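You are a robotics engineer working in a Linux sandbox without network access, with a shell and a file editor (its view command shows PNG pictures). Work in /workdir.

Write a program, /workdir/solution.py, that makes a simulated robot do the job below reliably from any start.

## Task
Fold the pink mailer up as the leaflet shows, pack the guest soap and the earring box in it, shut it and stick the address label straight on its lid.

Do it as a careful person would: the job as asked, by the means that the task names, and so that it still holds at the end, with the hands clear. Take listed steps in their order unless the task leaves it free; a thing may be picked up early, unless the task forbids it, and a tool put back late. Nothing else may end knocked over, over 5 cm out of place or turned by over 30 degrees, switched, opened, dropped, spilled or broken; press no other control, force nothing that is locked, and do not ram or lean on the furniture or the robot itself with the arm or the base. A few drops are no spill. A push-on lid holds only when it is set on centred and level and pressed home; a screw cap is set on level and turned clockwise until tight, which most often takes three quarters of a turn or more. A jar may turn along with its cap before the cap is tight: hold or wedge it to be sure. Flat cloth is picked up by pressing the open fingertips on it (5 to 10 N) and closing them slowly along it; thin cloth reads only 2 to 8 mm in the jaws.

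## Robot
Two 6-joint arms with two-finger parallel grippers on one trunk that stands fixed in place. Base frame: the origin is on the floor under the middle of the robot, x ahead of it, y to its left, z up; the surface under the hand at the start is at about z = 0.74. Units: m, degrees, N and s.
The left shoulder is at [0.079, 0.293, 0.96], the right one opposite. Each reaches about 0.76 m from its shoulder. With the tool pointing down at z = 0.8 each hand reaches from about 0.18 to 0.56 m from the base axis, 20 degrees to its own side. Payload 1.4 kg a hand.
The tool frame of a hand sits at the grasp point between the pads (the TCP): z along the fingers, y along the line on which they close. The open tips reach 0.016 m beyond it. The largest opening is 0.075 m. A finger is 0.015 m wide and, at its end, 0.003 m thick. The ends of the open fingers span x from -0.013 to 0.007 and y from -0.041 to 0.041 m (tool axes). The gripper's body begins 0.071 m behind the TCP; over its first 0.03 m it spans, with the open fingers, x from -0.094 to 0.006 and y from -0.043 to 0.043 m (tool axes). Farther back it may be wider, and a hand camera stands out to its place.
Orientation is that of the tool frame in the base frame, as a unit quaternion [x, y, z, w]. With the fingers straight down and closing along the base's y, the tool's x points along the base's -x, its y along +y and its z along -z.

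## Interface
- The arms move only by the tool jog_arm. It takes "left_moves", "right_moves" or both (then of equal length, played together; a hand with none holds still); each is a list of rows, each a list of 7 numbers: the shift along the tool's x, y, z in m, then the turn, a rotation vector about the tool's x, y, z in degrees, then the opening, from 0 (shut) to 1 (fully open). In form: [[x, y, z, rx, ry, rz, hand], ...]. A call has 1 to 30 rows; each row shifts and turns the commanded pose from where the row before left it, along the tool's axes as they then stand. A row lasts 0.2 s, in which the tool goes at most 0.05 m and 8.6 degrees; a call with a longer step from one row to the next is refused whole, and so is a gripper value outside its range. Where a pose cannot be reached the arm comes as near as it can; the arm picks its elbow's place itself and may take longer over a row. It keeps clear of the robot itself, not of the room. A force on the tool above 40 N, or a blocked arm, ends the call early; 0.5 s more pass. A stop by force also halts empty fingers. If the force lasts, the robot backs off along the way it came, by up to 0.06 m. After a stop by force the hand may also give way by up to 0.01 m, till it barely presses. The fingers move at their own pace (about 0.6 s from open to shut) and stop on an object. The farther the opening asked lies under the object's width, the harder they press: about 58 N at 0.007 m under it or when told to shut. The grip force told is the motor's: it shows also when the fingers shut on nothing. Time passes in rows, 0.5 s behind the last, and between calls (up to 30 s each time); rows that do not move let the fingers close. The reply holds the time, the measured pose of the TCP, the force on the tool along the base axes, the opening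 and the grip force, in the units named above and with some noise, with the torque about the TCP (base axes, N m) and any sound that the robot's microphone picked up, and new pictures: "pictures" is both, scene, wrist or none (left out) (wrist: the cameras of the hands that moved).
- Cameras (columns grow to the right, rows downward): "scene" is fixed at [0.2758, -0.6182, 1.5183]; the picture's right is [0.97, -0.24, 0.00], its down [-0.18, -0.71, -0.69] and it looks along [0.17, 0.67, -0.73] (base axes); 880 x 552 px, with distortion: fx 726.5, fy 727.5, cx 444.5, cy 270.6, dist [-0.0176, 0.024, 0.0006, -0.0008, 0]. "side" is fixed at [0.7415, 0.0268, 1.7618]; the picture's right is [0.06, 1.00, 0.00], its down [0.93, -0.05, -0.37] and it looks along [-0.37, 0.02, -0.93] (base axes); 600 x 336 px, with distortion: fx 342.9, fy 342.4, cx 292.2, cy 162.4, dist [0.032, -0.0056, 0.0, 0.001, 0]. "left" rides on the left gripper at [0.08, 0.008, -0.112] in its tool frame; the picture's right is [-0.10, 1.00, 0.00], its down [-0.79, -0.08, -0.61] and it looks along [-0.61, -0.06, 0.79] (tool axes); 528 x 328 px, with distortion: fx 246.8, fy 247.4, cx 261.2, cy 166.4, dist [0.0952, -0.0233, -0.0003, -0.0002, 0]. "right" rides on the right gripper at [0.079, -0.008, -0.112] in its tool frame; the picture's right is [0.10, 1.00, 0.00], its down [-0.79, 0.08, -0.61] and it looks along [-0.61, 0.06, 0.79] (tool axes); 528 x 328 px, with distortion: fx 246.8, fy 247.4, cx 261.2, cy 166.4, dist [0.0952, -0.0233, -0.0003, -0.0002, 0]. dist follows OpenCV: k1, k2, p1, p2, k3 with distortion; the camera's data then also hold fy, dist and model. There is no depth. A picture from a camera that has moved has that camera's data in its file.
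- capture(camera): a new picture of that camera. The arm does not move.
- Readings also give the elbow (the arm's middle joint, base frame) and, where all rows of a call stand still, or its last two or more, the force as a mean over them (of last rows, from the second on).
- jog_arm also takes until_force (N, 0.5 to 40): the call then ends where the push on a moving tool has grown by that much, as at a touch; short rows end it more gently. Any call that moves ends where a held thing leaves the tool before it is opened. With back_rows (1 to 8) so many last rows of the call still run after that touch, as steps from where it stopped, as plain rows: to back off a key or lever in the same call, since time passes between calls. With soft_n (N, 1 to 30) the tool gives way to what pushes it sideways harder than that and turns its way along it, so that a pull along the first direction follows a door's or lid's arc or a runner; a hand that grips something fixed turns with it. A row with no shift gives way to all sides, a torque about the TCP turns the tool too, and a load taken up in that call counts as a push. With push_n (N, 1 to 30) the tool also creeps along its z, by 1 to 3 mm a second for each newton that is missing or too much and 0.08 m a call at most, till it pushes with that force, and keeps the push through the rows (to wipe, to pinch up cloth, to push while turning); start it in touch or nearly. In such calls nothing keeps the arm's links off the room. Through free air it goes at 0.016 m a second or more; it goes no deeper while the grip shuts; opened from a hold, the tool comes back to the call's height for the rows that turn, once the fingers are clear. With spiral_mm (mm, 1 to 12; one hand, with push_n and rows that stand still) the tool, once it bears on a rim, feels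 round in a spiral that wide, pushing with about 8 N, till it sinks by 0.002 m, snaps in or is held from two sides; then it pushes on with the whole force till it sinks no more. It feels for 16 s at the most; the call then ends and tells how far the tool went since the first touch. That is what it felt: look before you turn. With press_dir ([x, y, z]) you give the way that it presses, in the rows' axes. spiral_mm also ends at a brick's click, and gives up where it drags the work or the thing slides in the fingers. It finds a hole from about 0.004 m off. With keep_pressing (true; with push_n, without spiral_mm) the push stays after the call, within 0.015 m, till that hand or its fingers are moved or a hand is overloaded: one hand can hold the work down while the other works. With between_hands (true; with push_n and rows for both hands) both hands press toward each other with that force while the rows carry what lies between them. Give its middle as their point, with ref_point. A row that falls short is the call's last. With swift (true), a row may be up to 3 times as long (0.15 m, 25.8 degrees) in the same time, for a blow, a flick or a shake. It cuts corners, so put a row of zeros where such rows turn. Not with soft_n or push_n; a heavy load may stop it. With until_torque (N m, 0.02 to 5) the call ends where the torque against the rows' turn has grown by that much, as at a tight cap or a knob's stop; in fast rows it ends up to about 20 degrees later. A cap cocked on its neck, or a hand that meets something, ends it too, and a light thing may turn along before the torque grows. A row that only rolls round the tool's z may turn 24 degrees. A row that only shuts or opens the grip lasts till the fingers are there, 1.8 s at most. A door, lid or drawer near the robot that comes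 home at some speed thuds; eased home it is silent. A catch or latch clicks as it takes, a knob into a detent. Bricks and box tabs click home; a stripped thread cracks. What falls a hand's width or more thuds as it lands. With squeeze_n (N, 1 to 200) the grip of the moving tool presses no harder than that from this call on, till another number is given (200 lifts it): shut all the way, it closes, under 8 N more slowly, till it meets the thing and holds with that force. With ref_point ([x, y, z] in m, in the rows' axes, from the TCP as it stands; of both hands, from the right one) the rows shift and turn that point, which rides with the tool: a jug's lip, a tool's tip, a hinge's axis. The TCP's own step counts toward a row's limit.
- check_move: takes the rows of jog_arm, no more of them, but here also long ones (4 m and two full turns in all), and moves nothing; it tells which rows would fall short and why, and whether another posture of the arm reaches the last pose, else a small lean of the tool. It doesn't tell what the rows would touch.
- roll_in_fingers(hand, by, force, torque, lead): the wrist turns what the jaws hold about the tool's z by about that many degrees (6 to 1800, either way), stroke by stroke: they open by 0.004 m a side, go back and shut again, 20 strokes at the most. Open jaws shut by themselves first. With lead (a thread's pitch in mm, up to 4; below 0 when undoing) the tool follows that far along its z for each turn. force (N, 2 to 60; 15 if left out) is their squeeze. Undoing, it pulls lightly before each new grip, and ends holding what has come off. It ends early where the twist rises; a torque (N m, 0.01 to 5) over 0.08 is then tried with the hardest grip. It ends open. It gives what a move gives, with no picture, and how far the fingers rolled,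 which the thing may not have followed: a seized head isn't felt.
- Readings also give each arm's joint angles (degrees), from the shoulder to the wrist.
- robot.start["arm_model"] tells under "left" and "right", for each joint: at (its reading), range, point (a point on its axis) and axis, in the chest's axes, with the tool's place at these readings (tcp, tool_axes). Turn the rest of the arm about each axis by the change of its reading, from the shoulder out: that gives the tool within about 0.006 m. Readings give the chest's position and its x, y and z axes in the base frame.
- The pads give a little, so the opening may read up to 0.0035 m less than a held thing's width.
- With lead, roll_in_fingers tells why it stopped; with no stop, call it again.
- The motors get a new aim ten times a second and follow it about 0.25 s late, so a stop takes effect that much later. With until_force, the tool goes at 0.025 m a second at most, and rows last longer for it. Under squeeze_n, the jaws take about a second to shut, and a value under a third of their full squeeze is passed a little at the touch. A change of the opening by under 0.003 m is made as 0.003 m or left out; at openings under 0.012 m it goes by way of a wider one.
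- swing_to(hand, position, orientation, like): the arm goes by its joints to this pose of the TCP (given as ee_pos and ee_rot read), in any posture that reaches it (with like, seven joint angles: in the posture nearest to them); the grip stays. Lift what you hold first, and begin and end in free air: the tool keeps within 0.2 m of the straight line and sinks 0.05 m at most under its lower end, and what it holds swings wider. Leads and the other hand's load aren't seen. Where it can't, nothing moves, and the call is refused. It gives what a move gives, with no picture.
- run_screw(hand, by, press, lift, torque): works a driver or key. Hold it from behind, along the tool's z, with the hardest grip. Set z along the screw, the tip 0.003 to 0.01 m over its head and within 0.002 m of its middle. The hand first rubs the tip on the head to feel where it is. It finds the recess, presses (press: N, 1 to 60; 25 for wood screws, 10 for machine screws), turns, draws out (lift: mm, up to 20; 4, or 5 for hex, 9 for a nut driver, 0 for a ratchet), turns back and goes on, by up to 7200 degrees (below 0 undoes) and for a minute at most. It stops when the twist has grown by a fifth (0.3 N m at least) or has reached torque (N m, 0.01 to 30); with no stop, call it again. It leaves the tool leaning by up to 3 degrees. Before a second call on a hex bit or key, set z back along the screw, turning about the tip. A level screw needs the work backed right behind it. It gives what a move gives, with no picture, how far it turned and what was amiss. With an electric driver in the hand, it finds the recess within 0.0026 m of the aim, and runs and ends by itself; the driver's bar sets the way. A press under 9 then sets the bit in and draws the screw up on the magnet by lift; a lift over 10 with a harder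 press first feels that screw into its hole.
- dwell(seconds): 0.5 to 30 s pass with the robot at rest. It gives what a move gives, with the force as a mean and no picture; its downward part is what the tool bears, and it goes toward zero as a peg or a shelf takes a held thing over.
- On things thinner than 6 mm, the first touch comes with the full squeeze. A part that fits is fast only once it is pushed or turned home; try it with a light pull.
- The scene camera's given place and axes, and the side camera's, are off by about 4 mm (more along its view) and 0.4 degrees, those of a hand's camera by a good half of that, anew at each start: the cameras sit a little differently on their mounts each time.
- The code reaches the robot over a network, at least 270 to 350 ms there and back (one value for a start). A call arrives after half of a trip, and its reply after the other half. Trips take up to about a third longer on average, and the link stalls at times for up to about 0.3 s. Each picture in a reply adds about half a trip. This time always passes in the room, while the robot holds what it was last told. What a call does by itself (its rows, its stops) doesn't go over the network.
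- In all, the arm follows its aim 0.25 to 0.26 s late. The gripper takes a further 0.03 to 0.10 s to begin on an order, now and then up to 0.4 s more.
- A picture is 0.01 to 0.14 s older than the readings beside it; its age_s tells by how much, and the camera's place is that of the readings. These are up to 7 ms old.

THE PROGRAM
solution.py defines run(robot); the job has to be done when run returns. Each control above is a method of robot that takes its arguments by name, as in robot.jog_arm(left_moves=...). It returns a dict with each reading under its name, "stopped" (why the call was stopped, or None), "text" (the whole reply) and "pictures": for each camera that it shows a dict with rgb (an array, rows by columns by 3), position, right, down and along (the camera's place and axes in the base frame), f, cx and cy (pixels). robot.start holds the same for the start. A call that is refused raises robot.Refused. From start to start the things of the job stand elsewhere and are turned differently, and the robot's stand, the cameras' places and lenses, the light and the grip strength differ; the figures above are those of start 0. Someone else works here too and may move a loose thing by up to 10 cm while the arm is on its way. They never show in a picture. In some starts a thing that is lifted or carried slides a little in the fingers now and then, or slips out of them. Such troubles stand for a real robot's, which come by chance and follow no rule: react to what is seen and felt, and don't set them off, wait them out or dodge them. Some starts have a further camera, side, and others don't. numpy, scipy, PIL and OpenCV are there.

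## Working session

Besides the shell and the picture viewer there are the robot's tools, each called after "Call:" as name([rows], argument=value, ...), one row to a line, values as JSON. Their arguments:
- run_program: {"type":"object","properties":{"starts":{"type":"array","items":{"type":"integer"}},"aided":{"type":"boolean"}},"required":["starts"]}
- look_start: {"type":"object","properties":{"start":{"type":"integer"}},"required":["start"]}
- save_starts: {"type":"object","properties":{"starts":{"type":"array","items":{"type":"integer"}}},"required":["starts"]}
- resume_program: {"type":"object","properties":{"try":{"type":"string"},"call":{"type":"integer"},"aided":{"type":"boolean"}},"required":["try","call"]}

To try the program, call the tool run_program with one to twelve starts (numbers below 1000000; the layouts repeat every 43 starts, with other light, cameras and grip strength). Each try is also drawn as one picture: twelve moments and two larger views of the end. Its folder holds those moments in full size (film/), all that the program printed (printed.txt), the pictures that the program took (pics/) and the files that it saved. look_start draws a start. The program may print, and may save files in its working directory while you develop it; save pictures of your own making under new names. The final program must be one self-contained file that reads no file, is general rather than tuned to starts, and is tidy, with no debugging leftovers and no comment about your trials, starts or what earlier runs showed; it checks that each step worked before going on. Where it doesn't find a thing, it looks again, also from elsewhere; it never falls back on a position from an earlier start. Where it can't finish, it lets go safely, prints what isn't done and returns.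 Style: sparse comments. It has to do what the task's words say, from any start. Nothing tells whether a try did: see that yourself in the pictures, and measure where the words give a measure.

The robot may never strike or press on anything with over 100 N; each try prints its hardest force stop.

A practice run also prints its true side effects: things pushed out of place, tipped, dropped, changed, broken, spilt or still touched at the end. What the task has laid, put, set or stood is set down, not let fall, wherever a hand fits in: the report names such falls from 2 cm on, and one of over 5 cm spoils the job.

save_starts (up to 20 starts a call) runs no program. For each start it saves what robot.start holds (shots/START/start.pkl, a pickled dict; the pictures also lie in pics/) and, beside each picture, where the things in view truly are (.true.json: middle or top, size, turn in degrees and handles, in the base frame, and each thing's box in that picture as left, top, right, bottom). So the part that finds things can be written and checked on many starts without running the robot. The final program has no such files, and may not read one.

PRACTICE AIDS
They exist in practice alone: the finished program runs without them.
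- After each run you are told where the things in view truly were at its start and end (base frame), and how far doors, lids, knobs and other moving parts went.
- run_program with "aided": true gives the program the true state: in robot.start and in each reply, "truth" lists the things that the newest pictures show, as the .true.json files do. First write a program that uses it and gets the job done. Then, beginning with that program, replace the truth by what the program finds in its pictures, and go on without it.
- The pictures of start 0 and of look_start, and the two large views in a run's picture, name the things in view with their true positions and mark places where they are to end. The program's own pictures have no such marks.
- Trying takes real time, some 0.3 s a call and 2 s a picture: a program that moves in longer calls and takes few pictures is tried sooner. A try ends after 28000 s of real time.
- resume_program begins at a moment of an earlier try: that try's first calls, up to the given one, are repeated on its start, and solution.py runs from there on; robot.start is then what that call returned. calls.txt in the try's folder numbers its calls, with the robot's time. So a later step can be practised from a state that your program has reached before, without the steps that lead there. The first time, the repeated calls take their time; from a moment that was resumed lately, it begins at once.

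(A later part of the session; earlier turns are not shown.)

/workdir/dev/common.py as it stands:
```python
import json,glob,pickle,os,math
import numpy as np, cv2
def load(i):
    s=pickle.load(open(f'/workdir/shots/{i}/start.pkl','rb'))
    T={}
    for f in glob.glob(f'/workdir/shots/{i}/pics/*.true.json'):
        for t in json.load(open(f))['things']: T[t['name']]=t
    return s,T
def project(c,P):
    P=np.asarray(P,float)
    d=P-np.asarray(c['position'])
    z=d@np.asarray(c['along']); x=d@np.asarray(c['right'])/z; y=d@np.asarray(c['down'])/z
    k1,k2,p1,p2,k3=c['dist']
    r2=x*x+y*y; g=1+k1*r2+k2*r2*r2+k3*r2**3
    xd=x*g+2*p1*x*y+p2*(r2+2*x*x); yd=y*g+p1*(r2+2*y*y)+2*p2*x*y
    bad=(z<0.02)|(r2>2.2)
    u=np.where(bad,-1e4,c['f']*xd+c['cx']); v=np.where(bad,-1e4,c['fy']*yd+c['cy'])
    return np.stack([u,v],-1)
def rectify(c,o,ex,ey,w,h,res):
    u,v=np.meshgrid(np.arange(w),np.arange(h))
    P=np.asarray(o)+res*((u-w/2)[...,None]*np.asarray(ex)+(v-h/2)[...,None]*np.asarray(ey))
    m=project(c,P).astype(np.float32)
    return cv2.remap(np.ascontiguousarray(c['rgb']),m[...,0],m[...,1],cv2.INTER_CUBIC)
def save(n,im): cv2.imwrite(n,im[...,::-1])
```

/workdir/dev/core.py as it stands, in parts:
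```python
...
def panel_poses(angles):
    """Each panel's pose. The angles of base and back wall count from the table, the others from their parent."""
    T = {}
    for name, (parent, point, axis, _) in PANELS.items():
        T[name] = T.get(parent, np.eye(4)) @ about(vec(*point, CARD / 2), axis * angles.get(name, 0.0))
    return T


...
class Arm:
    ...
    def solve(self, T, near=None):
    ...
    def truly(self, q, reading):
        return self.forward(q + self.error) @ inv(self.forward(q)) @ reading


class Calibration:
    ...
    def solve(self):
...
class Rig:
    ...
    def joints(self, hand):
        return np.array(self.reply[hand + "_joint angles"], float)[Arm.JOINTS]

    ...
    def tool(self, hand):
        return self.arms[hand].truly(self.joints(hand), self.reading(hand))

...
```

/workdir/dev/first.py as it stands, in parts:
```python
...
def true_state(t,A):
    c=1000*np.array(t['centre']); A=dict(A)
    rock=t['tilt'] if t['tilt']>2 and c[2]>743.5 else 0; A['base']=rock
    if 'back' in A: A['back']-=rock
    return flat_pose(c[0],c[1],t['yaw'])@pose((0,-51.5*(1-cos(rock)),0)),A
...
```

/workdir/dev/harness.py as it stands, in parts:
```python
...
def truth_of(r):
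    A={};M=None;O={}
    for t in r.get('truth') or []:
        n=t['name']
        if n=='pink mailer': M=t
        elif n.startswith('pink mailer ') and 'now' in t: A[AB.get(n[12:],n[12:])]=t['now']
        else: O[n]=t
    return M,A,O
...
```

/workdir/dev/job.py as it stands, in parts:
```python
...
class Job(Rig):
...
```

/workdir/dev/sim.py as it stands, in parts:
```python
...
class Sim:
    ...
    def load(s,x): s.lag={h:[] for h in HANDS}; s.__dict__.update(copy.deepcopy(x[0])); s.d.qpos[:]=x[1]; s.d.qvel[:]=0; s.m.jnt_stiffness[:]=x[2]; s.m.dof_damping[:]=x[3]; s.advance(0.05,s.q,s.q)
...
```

```bash
cd /workdir; python3 dev/show.py 059_start188 '174-222' | cut -c1-260; python3 dev/show.py 059_start193 '197-213' | cut -c1-260; python3 dev/show.py 059_start189 '100-400' | grep -E "fold_tuck|hold_lid|watch|chase" | head -12 | cut -c1-260
```

```text
== 059_start188

174 549s retreat:292 M(8,2,-2)  | seeF 0.83 0.0s [0 1 0] | find box 0.83 [4 2 3]
## fill 549s [400.9  10.6] -96
175 554s watch:242 l[-64 52 103] F[-1 4 0] w2 M(7,-0,-1) soap(-38,5,12,91,t0) L=-0 | see 0.87 0.0s [2 1 0]
177 560s watch:242 l[-63 54 103] F[-3 -1 -1] w2 r[27 34 199] F[2 4 1] w0 M(8,2,-4) soap(-38,8,12,88,t0) box(26,6,12,-2,t0) L=2 T=27 | see 0.83 0.1s [ 1 -1  0]
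178 562s watch:242 l[-64 56 103] F[0 -3 0] w2 r[24 1 173] F[0 2 4] w0 M(9,3,-3) soap(-37,10,13,89,t0) box(26,7,13,-1,t0) T=86 | see 0.80 0.1s [3 0 0]
179 564s fold_tuck:720 l[-64 53 104] F[-1 -4 -1] w2 r[33 13 149] F[1 -3 2] w0 M(7,4,-1) soap(-39,8,13,91,t0) box(24,9,13,0,t0) L=-2 T=39
180 567s fold_tuck:722 l[-64 53 104] F[1 -4 0] w2 r[24 9 240] F[0 0 -2] w0 M(7,3,-1) soap(-39,7,13,90,t0) box(24,8,13,0,t0) T=34
181 570s leave:697 l[-145 52 150] F[1 -2 -2] w44 M(7,3,-1) soap(-39,7,12,90,t0) box(25,8,12,0,t0) 
182 574s retreat:292 l[-164 -100 195] F[-1 3 1] w0 M(7,3,-1)  | seeF 0.88 0.6s [ 3  0 -1]
183 580s watch:242 l[-63 52 104] F[1 -5 2] w2 M(5,2,-1) soap(-40,6,12,90,t0)  | see 0.92 0.1s [ 4  3 -1]
185 585s watch:242 l[-63 55 105] F[-1 3 2] w2 r[24 7 194] F[2 -4 0] w0 M(4,5,-1) soap(-41,9,12,90,t0) box(23,9,12,-0,t0) L=1 T=63 | see 0.83 0.1s [-2  2 -1]
186 588s watch:242 l[-63 57 105] F[1 -3 1] w2 r[31 -6 166] F[0 0 2] w0 M(7,8,-2) soap(-39,12,12,90,t0) box(25,12,12,-1,t0) T=44 | see 0.88 0.1s [2 0 0]
187 590s watch:242 l[-63 59 106] F[1 -6 1] w2 r[33 -15 162] F[0 0 3] w0 M(7,11,-2,t1) soap(-39,15,13,90,t1) box(24,14,13,-1,t1)  | see 0.86 0.1s [ 0  3 -1]
188 593s watch:242 l[-64 64 107] F[2 -2 2] w2 r[34 -24 158] F[0 0 1] w0 M(7,18,-2,t2) soap(-39,22,14,89,t2) box(24,22,14,-1,t2)  | see 0.84 0.1s [ 1  1 -1]
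189 595s fold_tuck:720 l[-62 51 104] F[3 -6 0] w2 r[33 13 148] F[-1 1 2] w0 M(7,1,-1) soap(-39,5,12,90,t0) box(24,5,12,-0,t0) L=-1 T=35
190 598s fold_tuck:722 l[-63 52 105] F[1 -4 1] w2 r[25 9 241] F[-1 3 0] w0 M(7,2,-2) soap(-39,6,12,90,t0) box(23,6,12,-0,t0) T=33
191 601s leave:697 l[-145 52 153] F[1 -9 -1] w46 M(8,2,-2) box(24,5,12,-0,t0) 
192 604s retreat:292 l[-163 -102 194] F[-1 5 1] w0 M(8,2,-2)  | seeF 0.83 0.7s [1 0 0]
193 610s watch:242 l[-64 51 105] F[-2 -1 3] w2 M(8,2,-2) box(24,5,12,-1,t0)  | see 0.79 0.0s [4 0 1]
195 616s watch:242 l[-63 56 105] F[1 -2 0] w2 r[26 2 193] F[1 -2 0] w0 M(9,8,-2) soap(-39,11,12,89,t0) box(24,11,12,-1,t0) L=2 T=44 | see 0.80 0.1s [0 1 0]
196 618s watch:242 l[-63 56 106] F[-1 2 1] w2 r[31 -9 164] F[0 1 2] w0 M(10,8,-2) soap(-38,12,12,90,t0) box(25,12,12,-0,t0)  | see 0.87 0.1s [ 1  4 -1]
197 621s watch:242 l[-64 59 107] F[2 -8 0] w2 r[33 -17 160] F[-1 1 2] w0 M(10,12,-2,t1) soap(-39,15,13,90,t1) box(24,15,13,-0,t1)  | see 0.86 0.1s [ 2  4 -1]
198 624s watch:242 l[-59 66 119] F[0 -6 3] w2 r[34 -27 158] F[-1 0 2] w0 M(14,6,-1) soap(-35,9,12,90,t0) box(29,9,12,-0,t0) B=91 | see 0.60 0.1s [6 6 0]
199 626s fold_tuck:720 l[-60 49 103] F[1 -1 -4] w2 r[35 2 147] F[1 -2 0] w0 M(13,-8,-1) soap(-35,-7,12,91,t0) box(28,-5,12,1,t0) STOP row 4 L at 40 L=-0 T=32
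TROUBLE stopped in row 4 (left hand): the force on the tool passed its limit at 40 N (the readings a
200 629s retreat:289 l[-61 49 105] F[-1 4 -2] w24 M(13,-8,-1) box(28,-5,12,0,t0) 
201 632s retreat:292 l[-164 -107 196] F[-1 4 1] w0 M(13,-8,-1) 
202 634s settle:856 l[-162 -105 195] F[-1 -6 -1] w0 r[189 -35 201] F[-1 3 -1] w0 M(13,-8,-1) 
203 635s settle:856 l[-162 -104 196] F[-1 -4 -2] w0 r[190 -36 200] F[-1 5 1] w0 M(13,-8,-1)  | seeF 0.90 0.4s [1 1 0]
206 642s watch:242 l[-63 52 105] F[-1 8 2] w2 M(13,-4,-1) soap(-36,-0,12,89,t0) box(28,-1,12,-1,t0) L=-2 | see 0.77 0.1s [ 4  3 -1]
208 648s watch:242 l[-64 58 106] F[-2 7 3] w2 r[25 20 198] F[1 1 2] w0 M(12,3,-2) soap(-37,8,12,89,t0) box(27,6,12,-1,t0) L=1 T=53 | see 0.79 0.1s [0 2 0]
209 652s watch:242 l[-63 67 121] F[0 -1 -3] w2 r[22 12 190] F[1 -1 0] w0 M(5,15,-2,t5) soap(-43,18,24,89,t5) box(21,17,19,-1,t5) STOP row 6 L at 40 L=4 T=70
TROUBLE stopped in row 6 (left hand): the force on the tool passed its limit at 40 N (the readings a
210 654s retreat:289 l[-63 66 120] F[0 -3 -2] w24 M(6,8,-3) soap(-43,12,12,89,t0) box(22,11,12,-1,t0) T=59
211 658s retreat:292 l[-161 -107 191] F[0 5 1] w0 M(8,8,-3) soap(-41,13,12,89,t0) box(23,10,12,-2,t0) T=44
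212 659s settle:856 l[-161 -103 194] F[0 5 1] w0 r[192 -36 202] F[-1 2 1] w0 M(8,8,-3) 
213 660s settle:856 l[-161 -104 194] F[0 5 1] w0 r[191 -37 201] F[1 0 0] w0 M(8,8,-3)  | seeF 0.92 0.7s [0 0 0]
TROUBLE fold tuck failed: stopped in row 6 (left hand): the force on the tool passed its limit at 40
## FAILED shut
216 663s retreat:292 l[-158 -109 195] F[1 -6 -2] w0 M(11,0,-1)  | seeF 0.95 0.0s [-2  1  0]
wall 1078
== 059_start193
 | see 0.79 0.0s [1 4 0]
198 589s watch:242 l[-62 53 106] F[-2 -9 0] w2 r[31 26 191] F[3 1 1] w0 M(-4,-8,-2) soap(-34,1,12,-93,t0) box(31,-1,12,-5,t0) L=3 T=25 | see 0.69 0.1s [ 4 -3  1]
199 591s watch:242 l[-63 52 106] F[-5 -10 0] w3 r[24 29 179] F[3 5 10] w0 M(-8,-5,-1) soap(-38,3,11,-92,t0) box(27,1,11,-4,t0) T=32 | see 0.66 0.1s [ 5 -5  0]
200 594s watch:242 l[-61 51 106] F[-3 -3 1] w3 r[24 25 178] F[3 5 11] w0 M(-5,-10,-3) soap(-34,0,11,-93,t0) box(30,-3,11,-6,t0) LWg=2 T=30 | see 0.68 0.1s [ 4 -3  1] T:56/30
201 596s watch:242 l[-62 60 107] F[0 -2 -1] w2 r[34 -22 157] F[2 0 2] w0 M(-3,3,0) soap(-32,10,11,-89,t0) box(32,11,11,-2,t0) T=44 | see 0.81 0.1s [-2 -1 -1]
202 599s fold_tuck:720 l[-62 54 106] F[0 2 0] w2 r[35 10 144] F[0 0 2] w0 M(-3,-2,2) soap(-33,4,11,-88,t0) box(31,6,11,-0,t0) L=0 T=34
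203 602s fold_tuck:722 l[-62 54 106] F[2 -3 0] w2 r[26 6 235] F[-1 2 -3] w0 M(-3,-3,1) soap(-33,3,11,-88,t0) box(32,5,11,-1,t0) F=90 T=32
204 605s leave:697 l[-146 51 151] F[-1 4 0] w46 M(-3,-3,1) 
205 608s retreat:292 l[-168 -94 194] F[0 -2 -1] w0 M(-3,-3,1) RI=98 | seeF 0.76 0.8s [ 0 -2  0]
206 614s watch:242 l[-63 52 106] F[0 1 0] w2 M(-5,-4,1) soap(-35,3,11,-88,t0) box(29,4,11,-1,t0) L=2 | see 0.74 0.0s [2 0 0]
208 620s watch:242 l[-64 54 106] F[-1 -2 0] w2 r[26 2 190] F[0 0 4] w0 M(-6,-3,1) soap(-35,3,11,-89,t0) box(29,4,11,-2,t0) T=62 | see 0.71 0.1s [-3  1 -1]
209 622s watch:242 l[-63 55 106] F[-1 2 0] w2 r[32 -15 158] F[1 0 2] w0 M(-4,0,1) soap(-33,6,12,-88,t0) box(31,7,11,-1,t0) L=4 T=44 | see 0.80 0.1s [ 0  0 -1]
210 625s watch:242 l[-63 59 108] F[2 -5 0] w2 r[34 -23 154] F[1 0 2] w0 M(-5,6,2,t1) soap(-33,11,13,-89,t1) box(31,12,12,-1,t1)  | see 0.83 0.1s [ 0 -2 -1]
211 627s watch:242 l[-63 61 108] F[-1 2 1] w2 r[38 -31 149] F[-1 -1 1] w0 M(-5,8,2,t1) soap(-34,13,12,-89,t1) box(31,15,12,-2,t1)  | see 0.83 0.1s [ 0 -2  0]
212 629s fold_tuck:720 l[-62 52 106] F[0 -1 1] w2 r[35 8 142] F[1 -4 1] w0 M(-6,-3,2) soap(-33,1,11,-89,t0) box(31,4,11,-1,t0) L=2 LWg=0 T=33
213 632s fold_tuck:722 l[-63 52 106] F[1 -4 2] w2 r[27 -3 233] F[0 0 -2] w0 M(-6,-4,2) soap(-34,1,11,-89,t0) box(30,3,11,-2,t0) 
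102 371s watch:242 l[-94 48 48] F[-4 -1 4] w2 r[83 54 50] F[-5 4 9] w2 M(3,-1,-4) LBE=91 RBE=88 | see 0.59 0.0s [3 2 1]
104 379s watch:242 l[-179 -75 195] F[0 1 -3] w0 r[92 22 39] F[-1 1 12] w2 M(11,-2,-3) B=91 | see 0.78 0.2s [ 1 -4  1]
105 381s watch:242 r[92 23 38] F[2 0 10] w2 M(13,2,-3)  | see 0.78 0.0s [ 1 -5  1]
108 388s watch:242 l[-74 -78 104] F[1 -1 -2] w0 M(13,6,-4) F=83 | see 0.79 0.0s [ 3 -4  0]
111 394s watch:242 l[-74 -78 103] F[0 0 -3] w0 M(12,4,-4) F=83 | see 0.78 0.0s [ 3 -3  0]
114 400s watch:242 l[-73 -80 102] F[1 0 -4] w0 M(11,5,-5) F=83 | see 0.81 0.0s [ 3 -2  0]
116 402s watch:242 r[94 28 40] F[2 -3 12] w2 M(12,2,-3) B=87 RW=26 | see 0.78 0.1s [ 4 -2  0]
121 418s watch:242 l[-82 26 30] F[1 0 0] w25 M(12,1,-2) LI=71 | see 0.89 0.1s [ 2 -3  0] LI:94/71
134 447s watch:242 r[81 25 30] F[2 -2 1] w25 M(12,1,-2,t1) RI=59 | see 0.76 0.1s [ 3 -3 -1] RI:94/59 RT:84/99
143 461s watch:242 l[-89 26 21] F[-3 -2 2] w8 r[88 27 21] F[-4 0 2] w8 M(11,2,-2)  | see 0.85 0.0s [3 0 0] RW:100/90
176 557s watch:242 l[-63 51 109] F[0 1 2] w2 M(15,-0,-2) soap(-36,2,12,-91,t0) box(24,0,12,-91,t0)  | see 0.89 0.0s [ 3 -2  1]
178 562s watch:242 l[-64 54 109] F[-2 -7 2] w2 r[24 34 198] F[4 0 1] w0 M(14,1,-4) soap(-38,5,12,-93,t0) box(23,2,12,-93,t0) L=2 T=25 | see 0.77 0.1s [ 4 -3  0]
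```

```bash
cd /workdir; sed -n 1,110p dev/core.py | grep -nE -A32 "^def blank|^PANELS|^def panels" | head -70
```

```text
(no output)
```

```bash
cd /workdir; cat dev/harness.py | sed -n 40,136p | cut -c1-260
```

```text
    best=(999,'','')
    if getattr(j,'feeder',None) is None or any(f.name=='take_label' for f in traceback.extract_stack()): return best
    for h in HANDS:
        for n,a,b,r in capsules(arms[h],q[h],gap[h]):
            if h=='left' and n in('upper','fore'): continue
            P=a+(b-a)*np.linspace(0,1,8)[:,None]; Fp=at(inv(j.feeder),P); L=at(inv(j.leaflet),P)
            d=np.linalg.norm(np.maximum(abs(Fp-(0,41,0))-(60,68,75),0),axis=1).min()-r
            best=min(best,(round(d)+12,h+n,'FEEDER'))
            d=np.linalg.norm(np.maximum(np.c_[abs(L[:,0])-200,(0.35*L[:,2]-L[:,1])/1.06,L[:,2]-290],0),axis=1).min()-r
            best=min(best,(round(d)+12,h+n,'LEAF'))
    return best
class Proxy:
    def __init__(s,robot,n0=0):
        s.rb=robot; s.start=robot.start; s.Refused=robot.Refused; s.n=n0; s.log=[]; s.f=open('log.txt','w'); s.job=None; s.t0=time.time(); s.M=None; s.A={}; s.O=truth_of(robot.start)[2]; s.seen={}; s.last=robot.start; s.states={}; s.fresh={}; s.force=False; s.
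        s.log.append(dict(robot.start,n=n0,tag='start',M=None))
    def say(s,*a): print(*a,file=s.f,flush=True)
    def __getattr__(s,name):
        def call(**k):
            s.snap()
            strip=s.force and name=='jog_arm' and k.get('pictures')=='none'
            if strip: k['pictures']='wrist'
            r=getattr(s.rb,name)(**k); s.n+=1
            if name!='capture': s.fresh={}
            s.fresh.update({t['name']:t for t in r.get('truth') or []})
            s.note(name,r,k); r=dict(r); r['pictures']={} if strip else dict(r.get('pictures') or {}); return r
        return call
    def snap(s):
        j=s.job
        if j is not None:
            try: s.states[s.n]=pickle.dumps({k:v for k,v in j.__dict__.items() if k not in('robot','reply')})
            except Exception as e: pass
    def note(s,name,r,k):
        st=[f for f in traceback.extract_stack() if not f.filename.endswith('harness.py') and f.name not in('play','move','<module>','run','<lambda>','view','_run_code','_run_module_code','run_path','_run_module_as_main')]
        tag=f'{st[-1].name}:{st[-1].lineno}' if st else ''
        if 'left_ee_pos' in r: s.last=r
        M,A,O=truth_of(r); s.A.update(A); j=s.job; out=[f"{s.n} {s.last['clock']:.0f}s {tag}"]; Mj=getattr(j,'M',None)
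        if j is not None and Mj is not None and name!='capture':
            keep=j.reply; j.reply=s.last
            for h in HANDS:
                if h+'_moves' in k or name!='jog_arm':
                    out.append(f"{h[0]}{at(inv(Mj)@j.tool(h),TIP)} F{np.round(Mj[:3,:3].T@np.array(s.last[h+'_contact_force'])).astype(int)} w{j.width(h):.1f}")
            j.reply=keep
        if M is not None and Mj is not None:
            d=inv(Mj)@flat_pose(1000*M['centre'][0],1000*M['centre'][1],M['yaw']); out.append(f"M({d[0,3]:.0f},{d[1,3]:.0f},{yaw_of(d):.0f}"+(f",t{M['tilt']})" if M['tilt'] else ')'))
        s.O.update(O)
        for n,t in O.items():
            if n in('guest soap','earring box','address label','label feeder') and Mj is not None:
                d=inv(Mj)@getattr(j,'bias',np.eye(4))@pose(1000*np.array(t['centre']),rot(Z*t['yaw'])); w=f"{n.split()[-1]}({d[0,3]:.0f},{d[1,3]:.0f},{d[2,3]:.0f},{yaw_of(d):.0f},t{t['tilt']})"
                key=(tuple(np.round(t['centre'],3)),round(t['yaw']),t['tilt'])
                if s.seen.setdefault(n,key)!=key: out.append(w); s.seen[n]=key
        out.append(' '.join(f"{short(n)}={v:.0f}" for n,v in sorted(A.items())))
        if r.get('stopped'): out.append('STOP '+r['stopped'][11:75])
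        for key,v in r.items():
            if 'reach' in key or 'heard' in key or 'sound' in key or 'hits' in key or 'microphone' in key: out.append(f'!! {key[:22]}: {str(v)[:150]}')
        s.say(*out); s.log.append(dict({**s.last,'pictures':{}},**r,n=s.n,tag=tag,M=Mj,wall=time.time()-s.t0,kw=k,A=dict(s.A)))
    def close(s):
        s.snap(); s.say('wall',round(time.time()-s.t0)); pickle.dump(s.log,open('log.pkl','wb')); pickle.dump(s.states,open('states.pkl','wb')); pickle.dump(s.sights,open('sights.pkl','wb'))
def runjob(robot,cls,script,resume=None):
    p=Proxy(robot,resume[1] if resume else 0)
    if resume:
        j=cls.__new__(cls); j.__dict__.update(pickle.loads(pickle.load(open(f'/workdir/runs/{resume[0]}/states.pkl','rb'))[resume[1]])); j.robot=p; j.reply=robot.start
        if 'left_ee_pos' not in j.reply: j.reply=p.last=[e for e in pickle.load(open(f'/workdir/runs/{resume[0]}/log.pkl','rb')) if e['n']==resume[1]][0]
    else: j=cls(p)
    p.job=j
    if isinstance(robot,Fake): robot.proxy=p
    try: script(j)
    except Exception:
        p.say(traceback.format_exc()[-900:])
        if isinstance(robot,Fake): traceback.print_exc()
    p.close()
class Fake:
    "arms follow the rows exactly; reports reach and arm-arm clearance"
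    class Refused(Exception): pass
    worst=(999,); warn=24
    def __init__(s,start,resume=None):
        st,T=common.load(start%43); s.start=dict(st); s.pics=st['pictures']; rig=Rig(s); s.arms=rig.arms; s.T=dict(rig.aim); s.n=0
        if resume:
            s.start=dict([e for e in pickle.load(open(f'/workdir/runs/{resume[0]}/log.pkl','rb')) if e['n']==resume[1]][0]); s.n=resume[1]
            S=pickle.loads(pickle.load(open(f'/workdir/runs/{resume[0]}/states.pkl','rb'))[resume[1]]); s.T=dict(S['aim']); s.arms=S['arms']
        s.r={k:v for k,v in s.start.items() if k.startswith(HANDS) and 'reach' not in k}; s.r.update(clock=0,pictures={},stopped=None); s.trace=[]
    def jog_arm(s,**k):
        r=dict(s.r); s.n+=1; n=max(len(k.get(h+'_moves',[])) for h in HANDS); q={h:np.array(r[h+'_joint angles'])[Arm.JOINTS] for h in HANDS}; worst=(999,); assert 0<n<=30
        for i in range(n):
            for h in HANDS:
                if h+'_moves' not in k: continue
                row=np.array(k[h+'_moves'][i]); assert np.linalg.norm(row[:3])<=0.05 and (np.linalg.norm(row[3:6])<=8.6),row
                s.T[h]=s.T[h]@nudge(row[:6]*[1000,1000,1000,1,1,1]); r[h+'_width']=row[6]*0.075
                try: q[h]=s.arms[h].joints_for(s.T[h],q[h],-0.3) if not s.arms[h].error.any() else s.arms[h].solve(s.T[h],q[h])
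                except Unreachable: print('SHORT',s.n,i,h,q[h])
            gap={h:r[h+'_width']*1000 for h in HANDS}; worst=min(worst,clearance(s.arms,q,gap)+(i,),room_gap(s.arms,q,gap,getattr(getattr(s,'proxy',None),'job',None))+(i,)); s.trace.append((s.n,dict(q),gap))
        s.worst=min(s.worst,worst)
        if worst[0]<s.warn: print("call",getattr(getattr(s,"proxy",None),"n",s.n-1)+1,'clearance',worst)
        for h in HANDS: r[h+'_joint angles']=np.insert(q[h],2,0); r[h+'_ee_pos']=s.T[h][:3,3]/1000; r[h+'_ee_rot']=Rotation.from_matrix(s.T[h][:3,:3]).as_quat()
        r['clock']+=0.2*n+0.9; s.r=r; return r
    def capture(s,camera): return {'pictures':{camera:s.pics.get(camera,s.pics['scene'])}}
    def dwell(s,seconds): return s.r
    def swing_to(s,**k): return s.r
```

```bash
cd /workdir; cat > /tmp/tk.py <<'E'
import sys,pickle,glob; sys.path.insert(0,'/workdir/dev')
from first import *
for d in sorted(sum((glob.glob(f'/workdir/runs/{a}*') for a in sys.argv[1:]),[])):
    L=pickle.load(open(f'{d}/log.pkl','rb')); S=pickle.load(open(f'{d}/states.pkl','rb'))
    idx=[i for i,e in enumerate(L) if e['tag'].startswith('fold_tuck')]
    if not idx: continue
    print('==',d[-12:])
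    a=idx[0]
    while not ('left_moves' in L[a].get('kw',{}) and 'right_moves' not in L[a]['kw']): a-=1
    b=idx[0]
    while not L[b]['tag'].startswith('leave'): b+=1
    for e in L[a+1:b]:
        if not e.get('truth') or 'right_moves' not in e.get('kw',{}): continue
        t,A,O=truth_of(e); st=pickle.loads(S[e['n']]); j=Job.__new__(Job); j.__dict__.update(st); j.reply=e
        M=st.get('bias',np.eye(4))@true_state(t,{})[0] if t else j.M; A=e['A']; f=at(inv(M)@j.tool('right'),TIP); P=panel_poses({'back':A['back'],'lid':A['lid'],'tuck':0}); Fi=inv(P['tuck']); ft=at(Fi,f)
        arm=j.arms['right']; aim=at(Fi@inv(M)@arm.truly(arm.solve(j.aim['right'],j.joints('right')),j.aim['right']),TIP)
        l=at(Fi@inv(M)@j.tool('left'),TIP)
        print(e['n'],f"L{A['lid']+A['back']-90:.0f} T{A['tuck']:.0f} d,h={ft[2]:.0f},{ft[1]-212:.0f} r={np.hypot(ft[2],ft[1]-212):.0f} aim={aim[2]:.0f},{aim[1]-212:.0f} F{(M[:3,:3].T@e['right_contact_force']).round()[1:]} holder d={l[2]:.0f}",t and t['tilt'] or '')
E
python3 /tmp/tk.py 059 2>&1 | cut -c1-120
```

```text
== 059_start183
172 L3 T26 d,h=15,33 r=36 aim=43,28 F[4. 3.] holder d=-2 
173 L3 T84 d,h=44,11 r=46 aim=55,1 F[-1.  5.] holder d=-1 
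174 L2 T116 d,h=41,-12 r=43 aim=36,-16 F[-6.  4.] holder d=1 
175 L2 T62 d,h=44,75 r=88 aim=45,76 F[ 1. -3.] holder d=0 
== 059_start185
160 L3 T27 d,h=17,31 r=35 aim=47,26 F[3. 2.] holder d=-1 
161 L2 T90 d,h=51,6 r=52 aim=59,-0 F[-0.  4.] holder d=-1 
162 L0 T104 d,h=57,-16 r=59 aim=45,-18 F[-7.  1.] holder d=1 
163 L-0 T54 d,h=54,73 r=91 aim=52,74 F[-0. -2.] holder d=1 
== 059_start187
165 L2 T25 d,h=13,34 r=36 aim=42,28 F[2. 2.] holder d=1 
166 L2 T88 d,h=52,10 r=53 aim=57,2 F[-0.  5.] holder d=3 
167 L1 T87 d,h=61,-15 r=63 aim=43,-17 F[-4.  6.] holder d=3 1
168 L-0 T47 d,h=47,74 r=88 aim=46,75 F[ 1. -2.] holder d=3 
== 059_start188
177 L2 T27 d,h=15,38 r=41 aim=46,32 F[4. 1.] holder d=1 
178 L2 T86 d,h=51,13 r=52 aim=56,6 F[2. 4.] holder d=-0 
179 L-1 T39 d,h=46,-13 r=48 aim=39,-14 F[-3.  2.] holder d=3 
180 L-2 T34 d,h=52,77 r=93 aim=50,79 F[-0. -2.] holder d=2 
== 059_start189
178 L2 T25 d,h=17,36 r=40 aim=48,27 F[0. 1.] holder d=2 
179 L2 T78 d,h=46,15 r=49 aim=59,2 F[0. 6.] holder d=4 
180 L1 T112 d,h=36,-8 r=37 aim=33,-17 F[-2.  4.] holder d=0 2
181 L-1 T58 d,h=44,75 r=87 aim=45,75 F[-0. -2.] holder d=3 
== 059_start190
189 L2 T27 d,h=14,30 r=33 aim=42,25 F[2. 2.] holder d=-1 
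190 L3 T33 d,h=13,18 r=22 aim=51,-0 F[ 7. 10.] holder d=-0 
191 L3 T80 d,h=65,1 r=65 aim=68,-4 F[-2.  2.] holder d=-1 
192 L0 T36 d,h=47,-19 r=50 aim=39,-20 F[-6.  2.] holder d=1 
193 L0 T34 d,h=49,72 r=87 aim=47,73 F[ 1. -3.] holder d=0 
== 059_start191
178 L1 T26 d,h=12,32 r=34 aim=42,26 F[2. 1.] holder d=0 
179 L2 T89 d,h=41,10 r=42 aim=50,1 F[-1.  4.] holder d=-3 2
180 L0 T109 d,h=49,-15 r=51 aim=38,-18 F[-4.  4.] holder d=1 1
181 L-1 T57 d,h=45,73 r=86 aim=45,75 F[ 0. -2.] holder d=1 
== 059_start192
162 L1 T27 d,h=16,35 r=38 aim=46,26 F[2. 3.] holder d=0 
163 L2 T85 d,h=50,10 r=51 aim=58,1 F[1. 5.] holder d=1 
164 L1 T102 d,h=54,-15 r=56 aim=41,-17 F[-4.  3.] holder d=2 1
165 L0 T53 d,h=50,73 r=88 aim=50,75 F[ 0. -3.] holder d=3 
== 059_start193
198 L4 T25 d,h=15,32 r=35 aim=42,26 F[1. 1.] holder d=-2 
199 L4 T32 d,h=14,20 r=24 aim=52,1 F[ 5. 10.] holder d=-1 
200 L4 T30 d,h=13,18 r=22 aim=55,-3 F[ 5. 11.] holder d=-3 
201 L4 T44 d,h=75,3 r=75 aim=78,-3 F[-0.  2.] holder d=-2 
202 L1 T34 d,h=45,-16 r=48 aim=39,-18 F[-0.  2.] holder d=-0 
203 L1 T32 d,h=47,75 r=89 aim=48,74 F[ 2. -3.] holder d=0 
== 059_start194
157 L2 T27 d,h=15,30 r=34 aim=43,25 F[0. 2.] holder d=-1 
158 L2 T89 d,h=47,7 r=47 aim=54,-1 F[1. 4.] holder d=-1 
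159 L1 T120 d,h=46,-19 r=50 aim=38,-18 F[-5.  3.] holder d=3 
160 L1 T63 d,h=44,73 r=85 aim=44,75 F[ 1. -2.] holder d=1 
```

```bash
cd /workdir; cat /tmp/rows.py; python3 /tmp/rows.py 059_start188 198 l 0-12; python3 /tmp/rows.py 059_start188 199 l 0-12;  python3 /tmp/rows.py 059_start188 209 l 0-12; python3 dev/show.py 059_start187 '164-172' | cut -c1-250; python3 /tmp/rows.py 059_start187 169 l 0-14
```

```text
import sys,pickle; sys.path.insert(0,'/workdir/dev')
from first import *
d,n,h=sys.argv[1],int(sys.argv[2]),{'l':'left','r':'right'}[sys.argv[3]]; a,b=(map(int,sys.argv[4].split('-')) if len(sys.argv)>4 else (0,30))
L={e['n']:e for e in pickle.load(open(f'/workdir/runs/{d}/log.pkl','rb'))}; S=pickle.load(open(f'/workdir/runs/{d}/states.pkl','rb'))
j=Job.__new__(Job); j.__dict__.update(pickle.loads(S[n-1])); j.reply=L[n-1]; T=j.aim[h]; arm=j.arms[h]; q=j.joints(h); print('err',arm.error,'before',q,at(j.tool(h),TIP),L[n-1][h+'_contact_force'],'floor',j.floor[h])
for i,r in enumerate(L[n]['kw'][h+'_moves']):
    T=T@nudge(np.array(r[:6])*[1000,1000,1000,1,1,1]); q=arm.solve(T,q); qs={k:j.joints(k) for k in HANDS}; qs[h]=q
    if a<=i+1<=b: print(i+1,q.round(),at(arm.forward(q+arm.error),TIP),round(r[6]*75),round(arm.room(q)),room_gap(j.arms,qs,{**j.gap,h:r[6]*75},j))
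j.reply=L[n]; print('after',j.joints(h),at(j.tool(h),TIP),L[n][h+'_contact_force'],L[n]['stopped'])
err [-1.2  1.1 -1.   3.5  1.9  3.9] before [ 13.7  64.   49.1  56.1  20.9 -89.6] [543.3  38.3 846.9] [-7.7, -0.2, 0.4] floor -3.588306856699906
1 [ 14.  77.  24.  70.  20. -92.] [560.5  31.3 847. ] 0 350 (102, 'leftcam', 'LEAF')
2 [ 14.  77.  23.  70.  20. -93.] [563.5  31.1 847.5] 0 351 (99, 'leftcam', 'LEAF')
3 [ 14.  77.  23.  70.  20. -93.] [562.2  31.2 847.3] 0 351 (100, 'leftcam', 'LEAF')
4 [ 14.  77.  23.  70.  20. -93.] [560.9  31.3 847.1] 0 350 (101, 'leftcam', 'LEAF')
5 [ 14.  77.  23.  70.  20. -93.] [560.9  31.3 847.1] 0 350 (101, 'leftcam', 'LEAF')
6 [ 14.  77.  23.  70.  20. -93.] [560.9  31.3 847.1] 0 350 (101, 'leftcam', 'LEAF')
after [ 13.7  73.8  29.3  65.   17.3 -92. ] [563.8  26.2 858.9] [-6.0, 0.9, 2.7] None
err [-1.2  1.1 -1.   3.5  1.9  3.9] before [ 13.7  73.8  29.3  65.   17.3 -92. ] [563.8  26.2 858.9] [-6.0, 0.9, 2.7] floor -3.588306856699906
1 [ 15.  78.  22.  67.  20. -86.] [562.4  20.1 845.9] 0 354 (102, 'leftcam', 'LEAF')
2 [ 15.  78.  22.  69.  20. -85.] [555.   20.2 845.2] 0 352 (110, 'leftcam', 'LEAF')
3 [ 15.  78.  22.  69.  20. -85.] [555.   20.2 845.2] 0 352 (110, 'leftcam', 'LEAF')
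4 [ 15.  78.  22.  69.  20. -85.] [555.   20.2 845.2] 0 352 (110, 'leftcam', 'LEAF')
after [ 14.4  77.2  26.6  65.2  16.  -86.1] [556.   19.  843.2] [-1.4, -1.0, -3.8] stopped in row 4 (left hand): the force on the tool passed its limit at 40 N (the readings are from after the stop); the commanded pose is now the measured one
err [-1.2  1.1 -1.   3.5  1.9  3.9] before [ 16.1  72.2  33.6  59.9  20.7 -84.3] [554.3  11.3 845.6] [7.6, 0.6, 2.7] floor -3.588306856699906
1 [ 16.  78.  22.  65.  21. -84.] [560.1   7.2 846.1] 0 353 (102, 'leftcam', 'LEAF')
2 [ 16.  78.  22.  66.  21. -84.] [558.8   7.2 846. ] 0 352 (104, 'leftcam', 'LEAF')
3 [ 16.  78.  22.  66.  21. -83.] [558.4   7.2 846. ] 0 352 (104, 'leftcam', 'LEAF')
4 [ 16.  78.  22.  66.  21. -83.] [558.    7.2 845.9] 0 352 (104, 'leftcam', 'LEAF')
5 [ 16.  78.  22.  66.  21. -83.] [558.    7.2 845.9] 0 352 (104, 'leftcam', 'LEAF')
6 [ 16.  78.  22.  66.  21. -83.] [558.    7.2 845.9] 0 352 (104, 'leftcam', 'LEAF')
after [ 15.5  75.7  26.3  60.3  15.9 -86.8] [568.5   5.3 861.3] [-0.9, 0.0, -3.1] stopped in row 6 (left hand): the force on the tool passed its limit at 40 N (the readings are from after the stop); the commanded pose is now the measured one
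== 059_start187
 | see 0.72 0.0s [1 1 0]
165 528s watch:242 l[-64 53 108] F[-3 -4 1] w2 r[28 33 195] F[3 2 2] w0 M(-8,16,-2) soap(-35,5,12,88,t0) box(28,2,12,-93,t0) L=2 LWg=4 T=25 | see 0.72 0.1s [-2 -1  0]
166 531s watch:242 l[-64 56 108] F[0 -4 1] w2 r[25 1 170] F[1 0 5] w0 M(-10,22,-1) soap(-34,9,12,89,t0) box(27,8,12,-92,t0) T=88 | see 0.88 0.1s [-2  0  0]
167 533s fold_tuck:720 l[-64 56 108] F[-1 5 0] w2 r[32 3 146] F[1 -4 6] w0 M(-8,26,4,t1) soap(-33,12,13,93,t1) box(29,14,13,-88,t1) LWg=-2
168 536s fold_tuck:722 l[-65 54 108] F[0 -3 2] w2 r[25 11 236] F[0 1 -2] w0 M(-11,20,2) soap(-35,7,12,92,t0) box(28,9,12,-90,t0) L=-0 T=47
169 540s leave:697 l[-148 53 151] F[1 -1 -3] w44 M(-11,20,2) soap(-35,7,12,91,t0) 
170 543s retreat:292 M(-11,20,2)  | seeF 0.80 0.3s [ 1 -2  1]
171 548s watch:242 l[-65 51 108] F[1 -4 -1] w2 M(-12,18,1) soap(-37,4,12,90,t0) box(25,4,12,-91,t0)  | see 0.71 0.0s [ 2 -2  0]
err [ 1.  -0.7  1.3  1.8  0.1  3.2] before [  9.9  46.6  83.1  39.9  22.6 -84.4] [477.2  65.3 848.1] [-3.0, 0.1, 2.4] floor -0.12888930217119787
1 [ 10.  46.  84.  40.  22. -84.] [475.   62.6 849. ] 0 280 (195, 'lefttip', 'FEEDER')
2 [ 10.  46.  84.  40.  22. -84.] [475.   62.6 849. ] 20 280 (189, 'lefttip', 'FEEDER')
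3 [ 10.  45.  81.  46.  27. -86.] [477.   76.7 853.4] 40 284 (196, 'lefttip', 'FEEDER')
4 [  9.  44.  78.  51.  33. -88.] [478.9  90.8 857.8] 41 289 (208, 'lefttip', 'FEEDER')
5 [  9.  44.  76.  55.  38. -89.] [480.8 104.9 862.2] 43 293 (218, 'leftfinger', 'LEAF')
6 [  8.  43.  74.  59.  39. -91.] [482.4 115.7 870.1] 44 297 (222, 'leftfinger', 'LEAF')
7 [  7.  43.  72.  62.  40. -92.] [483.9 126.5 878.1] 44 301 (226, 'leftfinger', 'LEAF')
8 [  6.  43.  70.  66.  41. -94.] [485.4 137.3 886. ] 44 306 (230, 'leftfinger', 'LEAF')
9 [  5.  43.  68.  69.  42. -96.] [486.9 148.2 893.9] 44 311 (235, 'lefttip', 'LEAF')
10 [  5.  43.  68.  69.  42. -96.] [486.9 148.2 893.9] 44 311 (235, 'lefttip', 'LEAF')
after [  4.8  43.7  67.5  69.2  41.2 -95.5] [487.4 147.8 891.1] [-0.9, -0.9, -2.7] None
```

```bash
cd /workdir; sed -n '266,274p' runs/059_start187/log.txt | cut -c1-200; sed -n '346,406p' runs/059_start187/log.txt | cut -c1-170 | grep -vE "^   see|look:" | sed -E 's/ [A-Za-z]{1,3}=-?[0-9]+//g'; grep -B8 "not where" runs/059_start185/log.txt | cut -c1-150 | grep -E "find|TROUB|slide"; grep "find label" runs/059_start187/log.txt runs/059_start185/log.txt
```

```text
187 592s look:926 M(-14,33,1,t2) soap(-37,17,14,90,t2) box(25,17,14,-91,t2) B=90 LBE=90 LFE=89 LI=98 LT=82 LW=90 LWg=-0 L=2 RT=82 RWg=-1 T=47
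188 592s look:926 M(-14,33,1,t2) B=90 LBE=90 LFE=89 LI=98 LT=82 LW=90 LWg=-0 L=2 RT=82 RWg=-1 T=47
   see 0.58 0.5s [ 2 -3  0]
189 596s fold_tuck:720 l[-64.5  53.7 107.5] F[-2 11  2] w2.0 r[ 32.1  12.6 144.7] F[ 2 -7  1] w0.0 M(-15,20,2) soap(-38,2,12,92,t0) box(24,3,12,-89,t0) B=90 LBE=90 LFE=90 LI=98 LT=82 LW=90 LWg=-1 L=1 
190 598s fold_tuck:722 l[-64.5  52.9 108.2] F[ 1 -8  0] w2.0 r[ 25.6  11.7 235.3] F[-2  3 -1] w0.0 M(-15,19,2,t1) soap(-38,1,13,91,t1) box(24,2,13,-90,t1) B=90 F=90 LBE=90 LFE=90 LI=98 LT=82 LW=90 LWg
191 603s leave:697 l[-146.1   67.5  135.7] F[  1 -25  -7] w43.2 M(-15,17,2) soap(-38,0,12,92,t0) box(24,0,12,-89,t0) B=90 LBE=90 LFE=90 LI=98 LT=82 LW=90 LWg=-0 L=-0 RT=82 RWg=-1 T=36 STOP row 12 (lef
TROUBLE stopped in row 12 (left hand): the force on the tool passed its limit at 40 N (the readings are from after the ['fold_tuck:723', 'leave:697', 'run:255', 'play:847']
192 606s retreat:292 l[-170.7  -92.4  201.8] F[-1  5  1] w0.0 r[185.9 -52.7 194.7] F[-1  4  0] w0.0 M(-15,17,2) LFE=90 LI=98 LT=82 LW=90 LWg=-0 RBE=90 RI=98 RT=82 RW=90 RWg=-1 T=36
193 608s settle:856 l[-170.5  -93.5  198.4] F[-1  2  1] w0.0 r[185.9 -52.7 194.7] F[0 4 0] w0.0 M(-15,17,2) LFE=90 LI=98 LT=82 LW=90 LWg=-0 RBE=90 RI=98 RT=82 RW=90 RWg=-1 T=36
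248 786s slide:1034 l[-101.2   -2.1   51.3] F[-8 -2  7] w0.0 r[96.6 -2.8 49.5] F[ 5 -1  6] w0.0 M(-14,19,1) soap(-41,-6,12,90,t0) box(22,-6,12,-91,t0)
249 789s watch:242 l[-96.7  11.5  52.5] F[-8 -4  2] w0.0 r[98.8  0.2 49.8] F[ 8 -8  2] w0.0 M(-10,27,-2) soap(-37,4,12,87,t0) box(24,0,12,-94,t0)
250 792s slide:1050 l[-113.2   -3.6   46.1] F[ 2  7 -1] w0.0 r[113.7  -6.   45.1] F[-3  6 -1] w0.0 M(-12,18,1) soap(-38,-6,12,90,t0) box(24,-7,12,-91,t0) LI
251 795s retreat:292 l[-178.7  -78.3  195.2] F[0 5 0] w0.0 r[185.  -63.1 193.5] F[-1  0 -1] w0.0 M(-12,18,1) RW
252 799s take_label:1263 l[-324.4 -168.2  169.5] F[-1  3  0] w75.2 r[139.1 114.1 142.5] F[ 3 -9 -1] w0.0 M(-11,18,2)
   find label 0.60 [ -2 475 -40]
253 801s seek:1126 r[139.1 114.2 142.5] F[ 3 -8  0] w0.0 M(-11,18,2)
254 803s seek:1127 r[222.   76.4 200.4] F[ 1 -5 -2] w0.0 M(-11,18,2)
   find label 0.59 [-138  474  -40]
TROUBLE the label is not where it was ['apply_label:1328', 'take_label:1268']
255 807s retreat:292 l[-176.9  -81.3  197.5] F[ 0 -1  0] w0.0 r[186.6 -61.5 193.6] F[-1  5  1] w0.0 M(-11,18,2)
256 811s take_label:1263 l[-324.7 -168.5  170.4] F[-2  5  1] w75.2 r[119.8 146.8 142.8] F[ 3 -8 -1] w0.0 M(-11,17,2)
   find label 0.61 [-155  557  -33]
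TROUBLE the label is not where it was ['apply_label:1328', 'take_label:1268']
257 815s retreat:292 l[-177.4  -81.3  196.8] F[ 0 -2  1] w0.0 r[185.9 -58.8 194.2] F[-1  5  2] w0.0 M(-11,17,2)
258 819s slide:1034 l[-100.7   -2.6   50.7] F[-10  -8   4] w0.0 r[95.5 -1.1 50.6] F[5 3 4] w0.0 M(-15,19,2) soap(-41,-6,12,91,t0) box(22,-7,12,-90,t0)
259 823s watch:242 l[-100.7    2.4   50.5] F[-4  6  7] w0.0 r[97.2  2.8 50.6] F[ 7 -2  1] w0.0 M(-4,26,2) soap(-39,-2,12,92,t0) box(24,-1,12,-90,t0) L
260 827s watch:242 l[-101.8   -2.1   49.8] F[-1  5  8] w0.0 r[98.2  6.8 50.8] F[ 5 -5  2] w0.0 M(6,25,6) soap(-37,-6,12,96,t0) box(25,-2,12,-86,t0) LT
261 829s watch:242 l[-101.8   -5.3   48. ] F[-2  1  0] w0.0 r[97.3  9.1 51.4] F[ 5 -1  2] w0.0 M(9,25,7) soap(-38,-6,12,97,t0) box(25,-0,12,-84,t0) LT
262 831s slide:1050 l[-116.2    1.7   47.8] F[ 4  0 -2] w0.0 r[114.8 -10.2  49.8] F[-6 -6  0] w0.0 M(12,18,1) soap(-36,-8,12,91,t0) box(25,-9,12,-90,t0) LI=
263 835s retreat:292 l[-144.5  129.2  196.2] F[-1 -1 -3] w0.0 r[  16.3 -196.9  193.9] F[3 2 2] w0.0 M(12,18,1)
264 839s take_label:1263 l[-200.4  263.5  171.7] F[ 0 -1  0] w75.2 r[299.2  56.2 143.7] F[-8 -7 -1] w0.0 M(11,16,1)
   find label 0.69 [-134  546  -39]
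265 844s take_label:1271 r[272.7  -6.8  75.7] F[0 0 3] w24.0 M(11,16,1)
266 846s take_label:1272 r[304.9   1.   81.3] F[-4 -3  3] w24.0 M(11,16,1)
267 847s take_label:1275 r[304.    0.6  76.8] F[-3 -4  3] w24.0 M(11,16,1)
268 850s take_label:1277 r[303.8   1.6  77.2] F[-3 -4  4] w0.0 M(11,16,1)
269 852s take_label:1278 r[304.4  -2.9  80.4] F[ 0 -1 -2] w0.0 M(11,16,1)
270 855s take_label:1279 r[312.9   4.  120.1] F[ 2  1 -1] w0.0 M(11,16,1)
271 858s take_label:1282 r[304.7   0.4 129.4] F[ 3  4 -4] w0.0 M(11,16,1)
272 861s lay_label:1290 r[ 53.1 -13.7 122.3] F[0 0 3] w0.0 M(11,16,1)
273 865s watch:242 l[-145.   130.   196.9] F[1 0 1] w0.0 r[ 53.2 -13.6 122.3] F[ 0 -1  3] w0.0 M(11,16,1) T=
274 867s lay_label:1293 r[ 51.5 -14.8  88.4] F[-2 -2  2] w0.0 M(13,16,1)
275 869s lay_label:1294 r[ 51.6 -14.8  73. ] F[-3 -2  3] w0.0 M(13,16,1)
276 872s lay_label:1299 l[ -4.1  22.4 106.7] F[0 0 2] w0.0 M(13,16,1)
277 874s lay_label:1300 l[-7.1 21.6 66.8] F[-3  1 11] w0.0 M(13,16,1)
278 876s lay_label:1301 r[ 52.  -14.5  73.8] F[0 1 0] w10.0 M(13,16,1)
279 879s lay_label:1303 r[ 51.9 -46.5  72.9] F[ 2  3 -3] w10.0 M(13,16,1)
280 881s lay_label:1304 l[-3.1 20.5 88. ] F[ 0  0 -3] w0.0 M(13,16,1)
281 884s lay_label:1305 l[-197.3  265.8  170. ] F[2 2 0] w75.2 M(13,16,1)
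282 886s lay_label:1306 r[ 54.1 -58.3 105.2] F[ 1  2 -4] w10.0 M(13,16,1)
283 891s retreat:292 l[-144.3  130.6  196. ] F[ 1 -1  0] w0.0 r[  16.7 -191.6  195.6] F[ 0  0 -2] w0.0 M(13,16,1) R
284 894s smooth_label:1309 r[  97.6 -333.4  170.5] F[0 1 2] w75.2 M(12,16,1)
285 901s smooth_label:1316 l[52.4 -1.5 70.9] F[1 0 1] w0.0 M(12,16,1)
286 908s smooth_label:1316 l[-4.3 -1.1 73.7] F[ 1  0 -3] w0.0 M(12,16,1)
287 911s smooth_label:1316 l[ 26.4  -1.4 113.7] F[ 0  0 -3] w0.0 M(12,16,1)
288 914s retreat:292 l[-144.   130.   195.5] F[ 1 -1 -1] w0.0 r[  18.5 -193.8  195.7] F[ 1  1 -1] w0.0 M(12,16,1) R
   find label -0.05 [-527  280  -67]
   label fit None true [  79.8 -483.4  -36.2]
TROUBLE apply label failed: the label is not where it was ['label:1334', 'until:1147']
   find label 0.60 [ 13 -17   1]
   find label 0.57 [-31  46   9]
   find label 0.69 [ 0  3 -1]
TROUBLE the label is not where it was ['apply_label:1328', 'take_label:1268']
runs/059_start187/log.txt:   find label 0.66 [-209   13  -32]
runs/059_start187/log.txt:   find label 0.48 [  0   9 -16]
runs/059_start187/log.txt:   find label 0.59 [-138  434  -37]
runs/059_start187/log.txt:   find label 0.60 [ -2 475 -40]
runs/059_start187/log.txt:   find label 0.59 [-138  474  -40]
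runs/059_start187/log.txt:   find label 0.61 [-155  557  -33]
runs/059_start187/log.txt:   find label 0.69 [-134  546  -39]
runs/059_start187/log.txt:   find label -0.05 [-527  280  -67]
runs/059_start185/log.txt:   find label 0.60 [204  30  18]
runs/059_start185/log.txt:   find label 0.77 [-3  5  1]
runs/059_start185/log.txt:   find label 0.60 [ 13 -17   1]
runs/059_start185/log.txt:   find label 0.57 [-31  46   9]
runs/059_start185/log.txt:   find label 0.69 [ 0  3 -1]
runs/059_start185/log.txt:   find label 0.74 [3 3 0]
runs/059_start185/log.txt:   find label 0.86 [ 0 -2 -1]
runs/059_start185/log.txt:   find label 0.86 [ 0 -2 -1]
```

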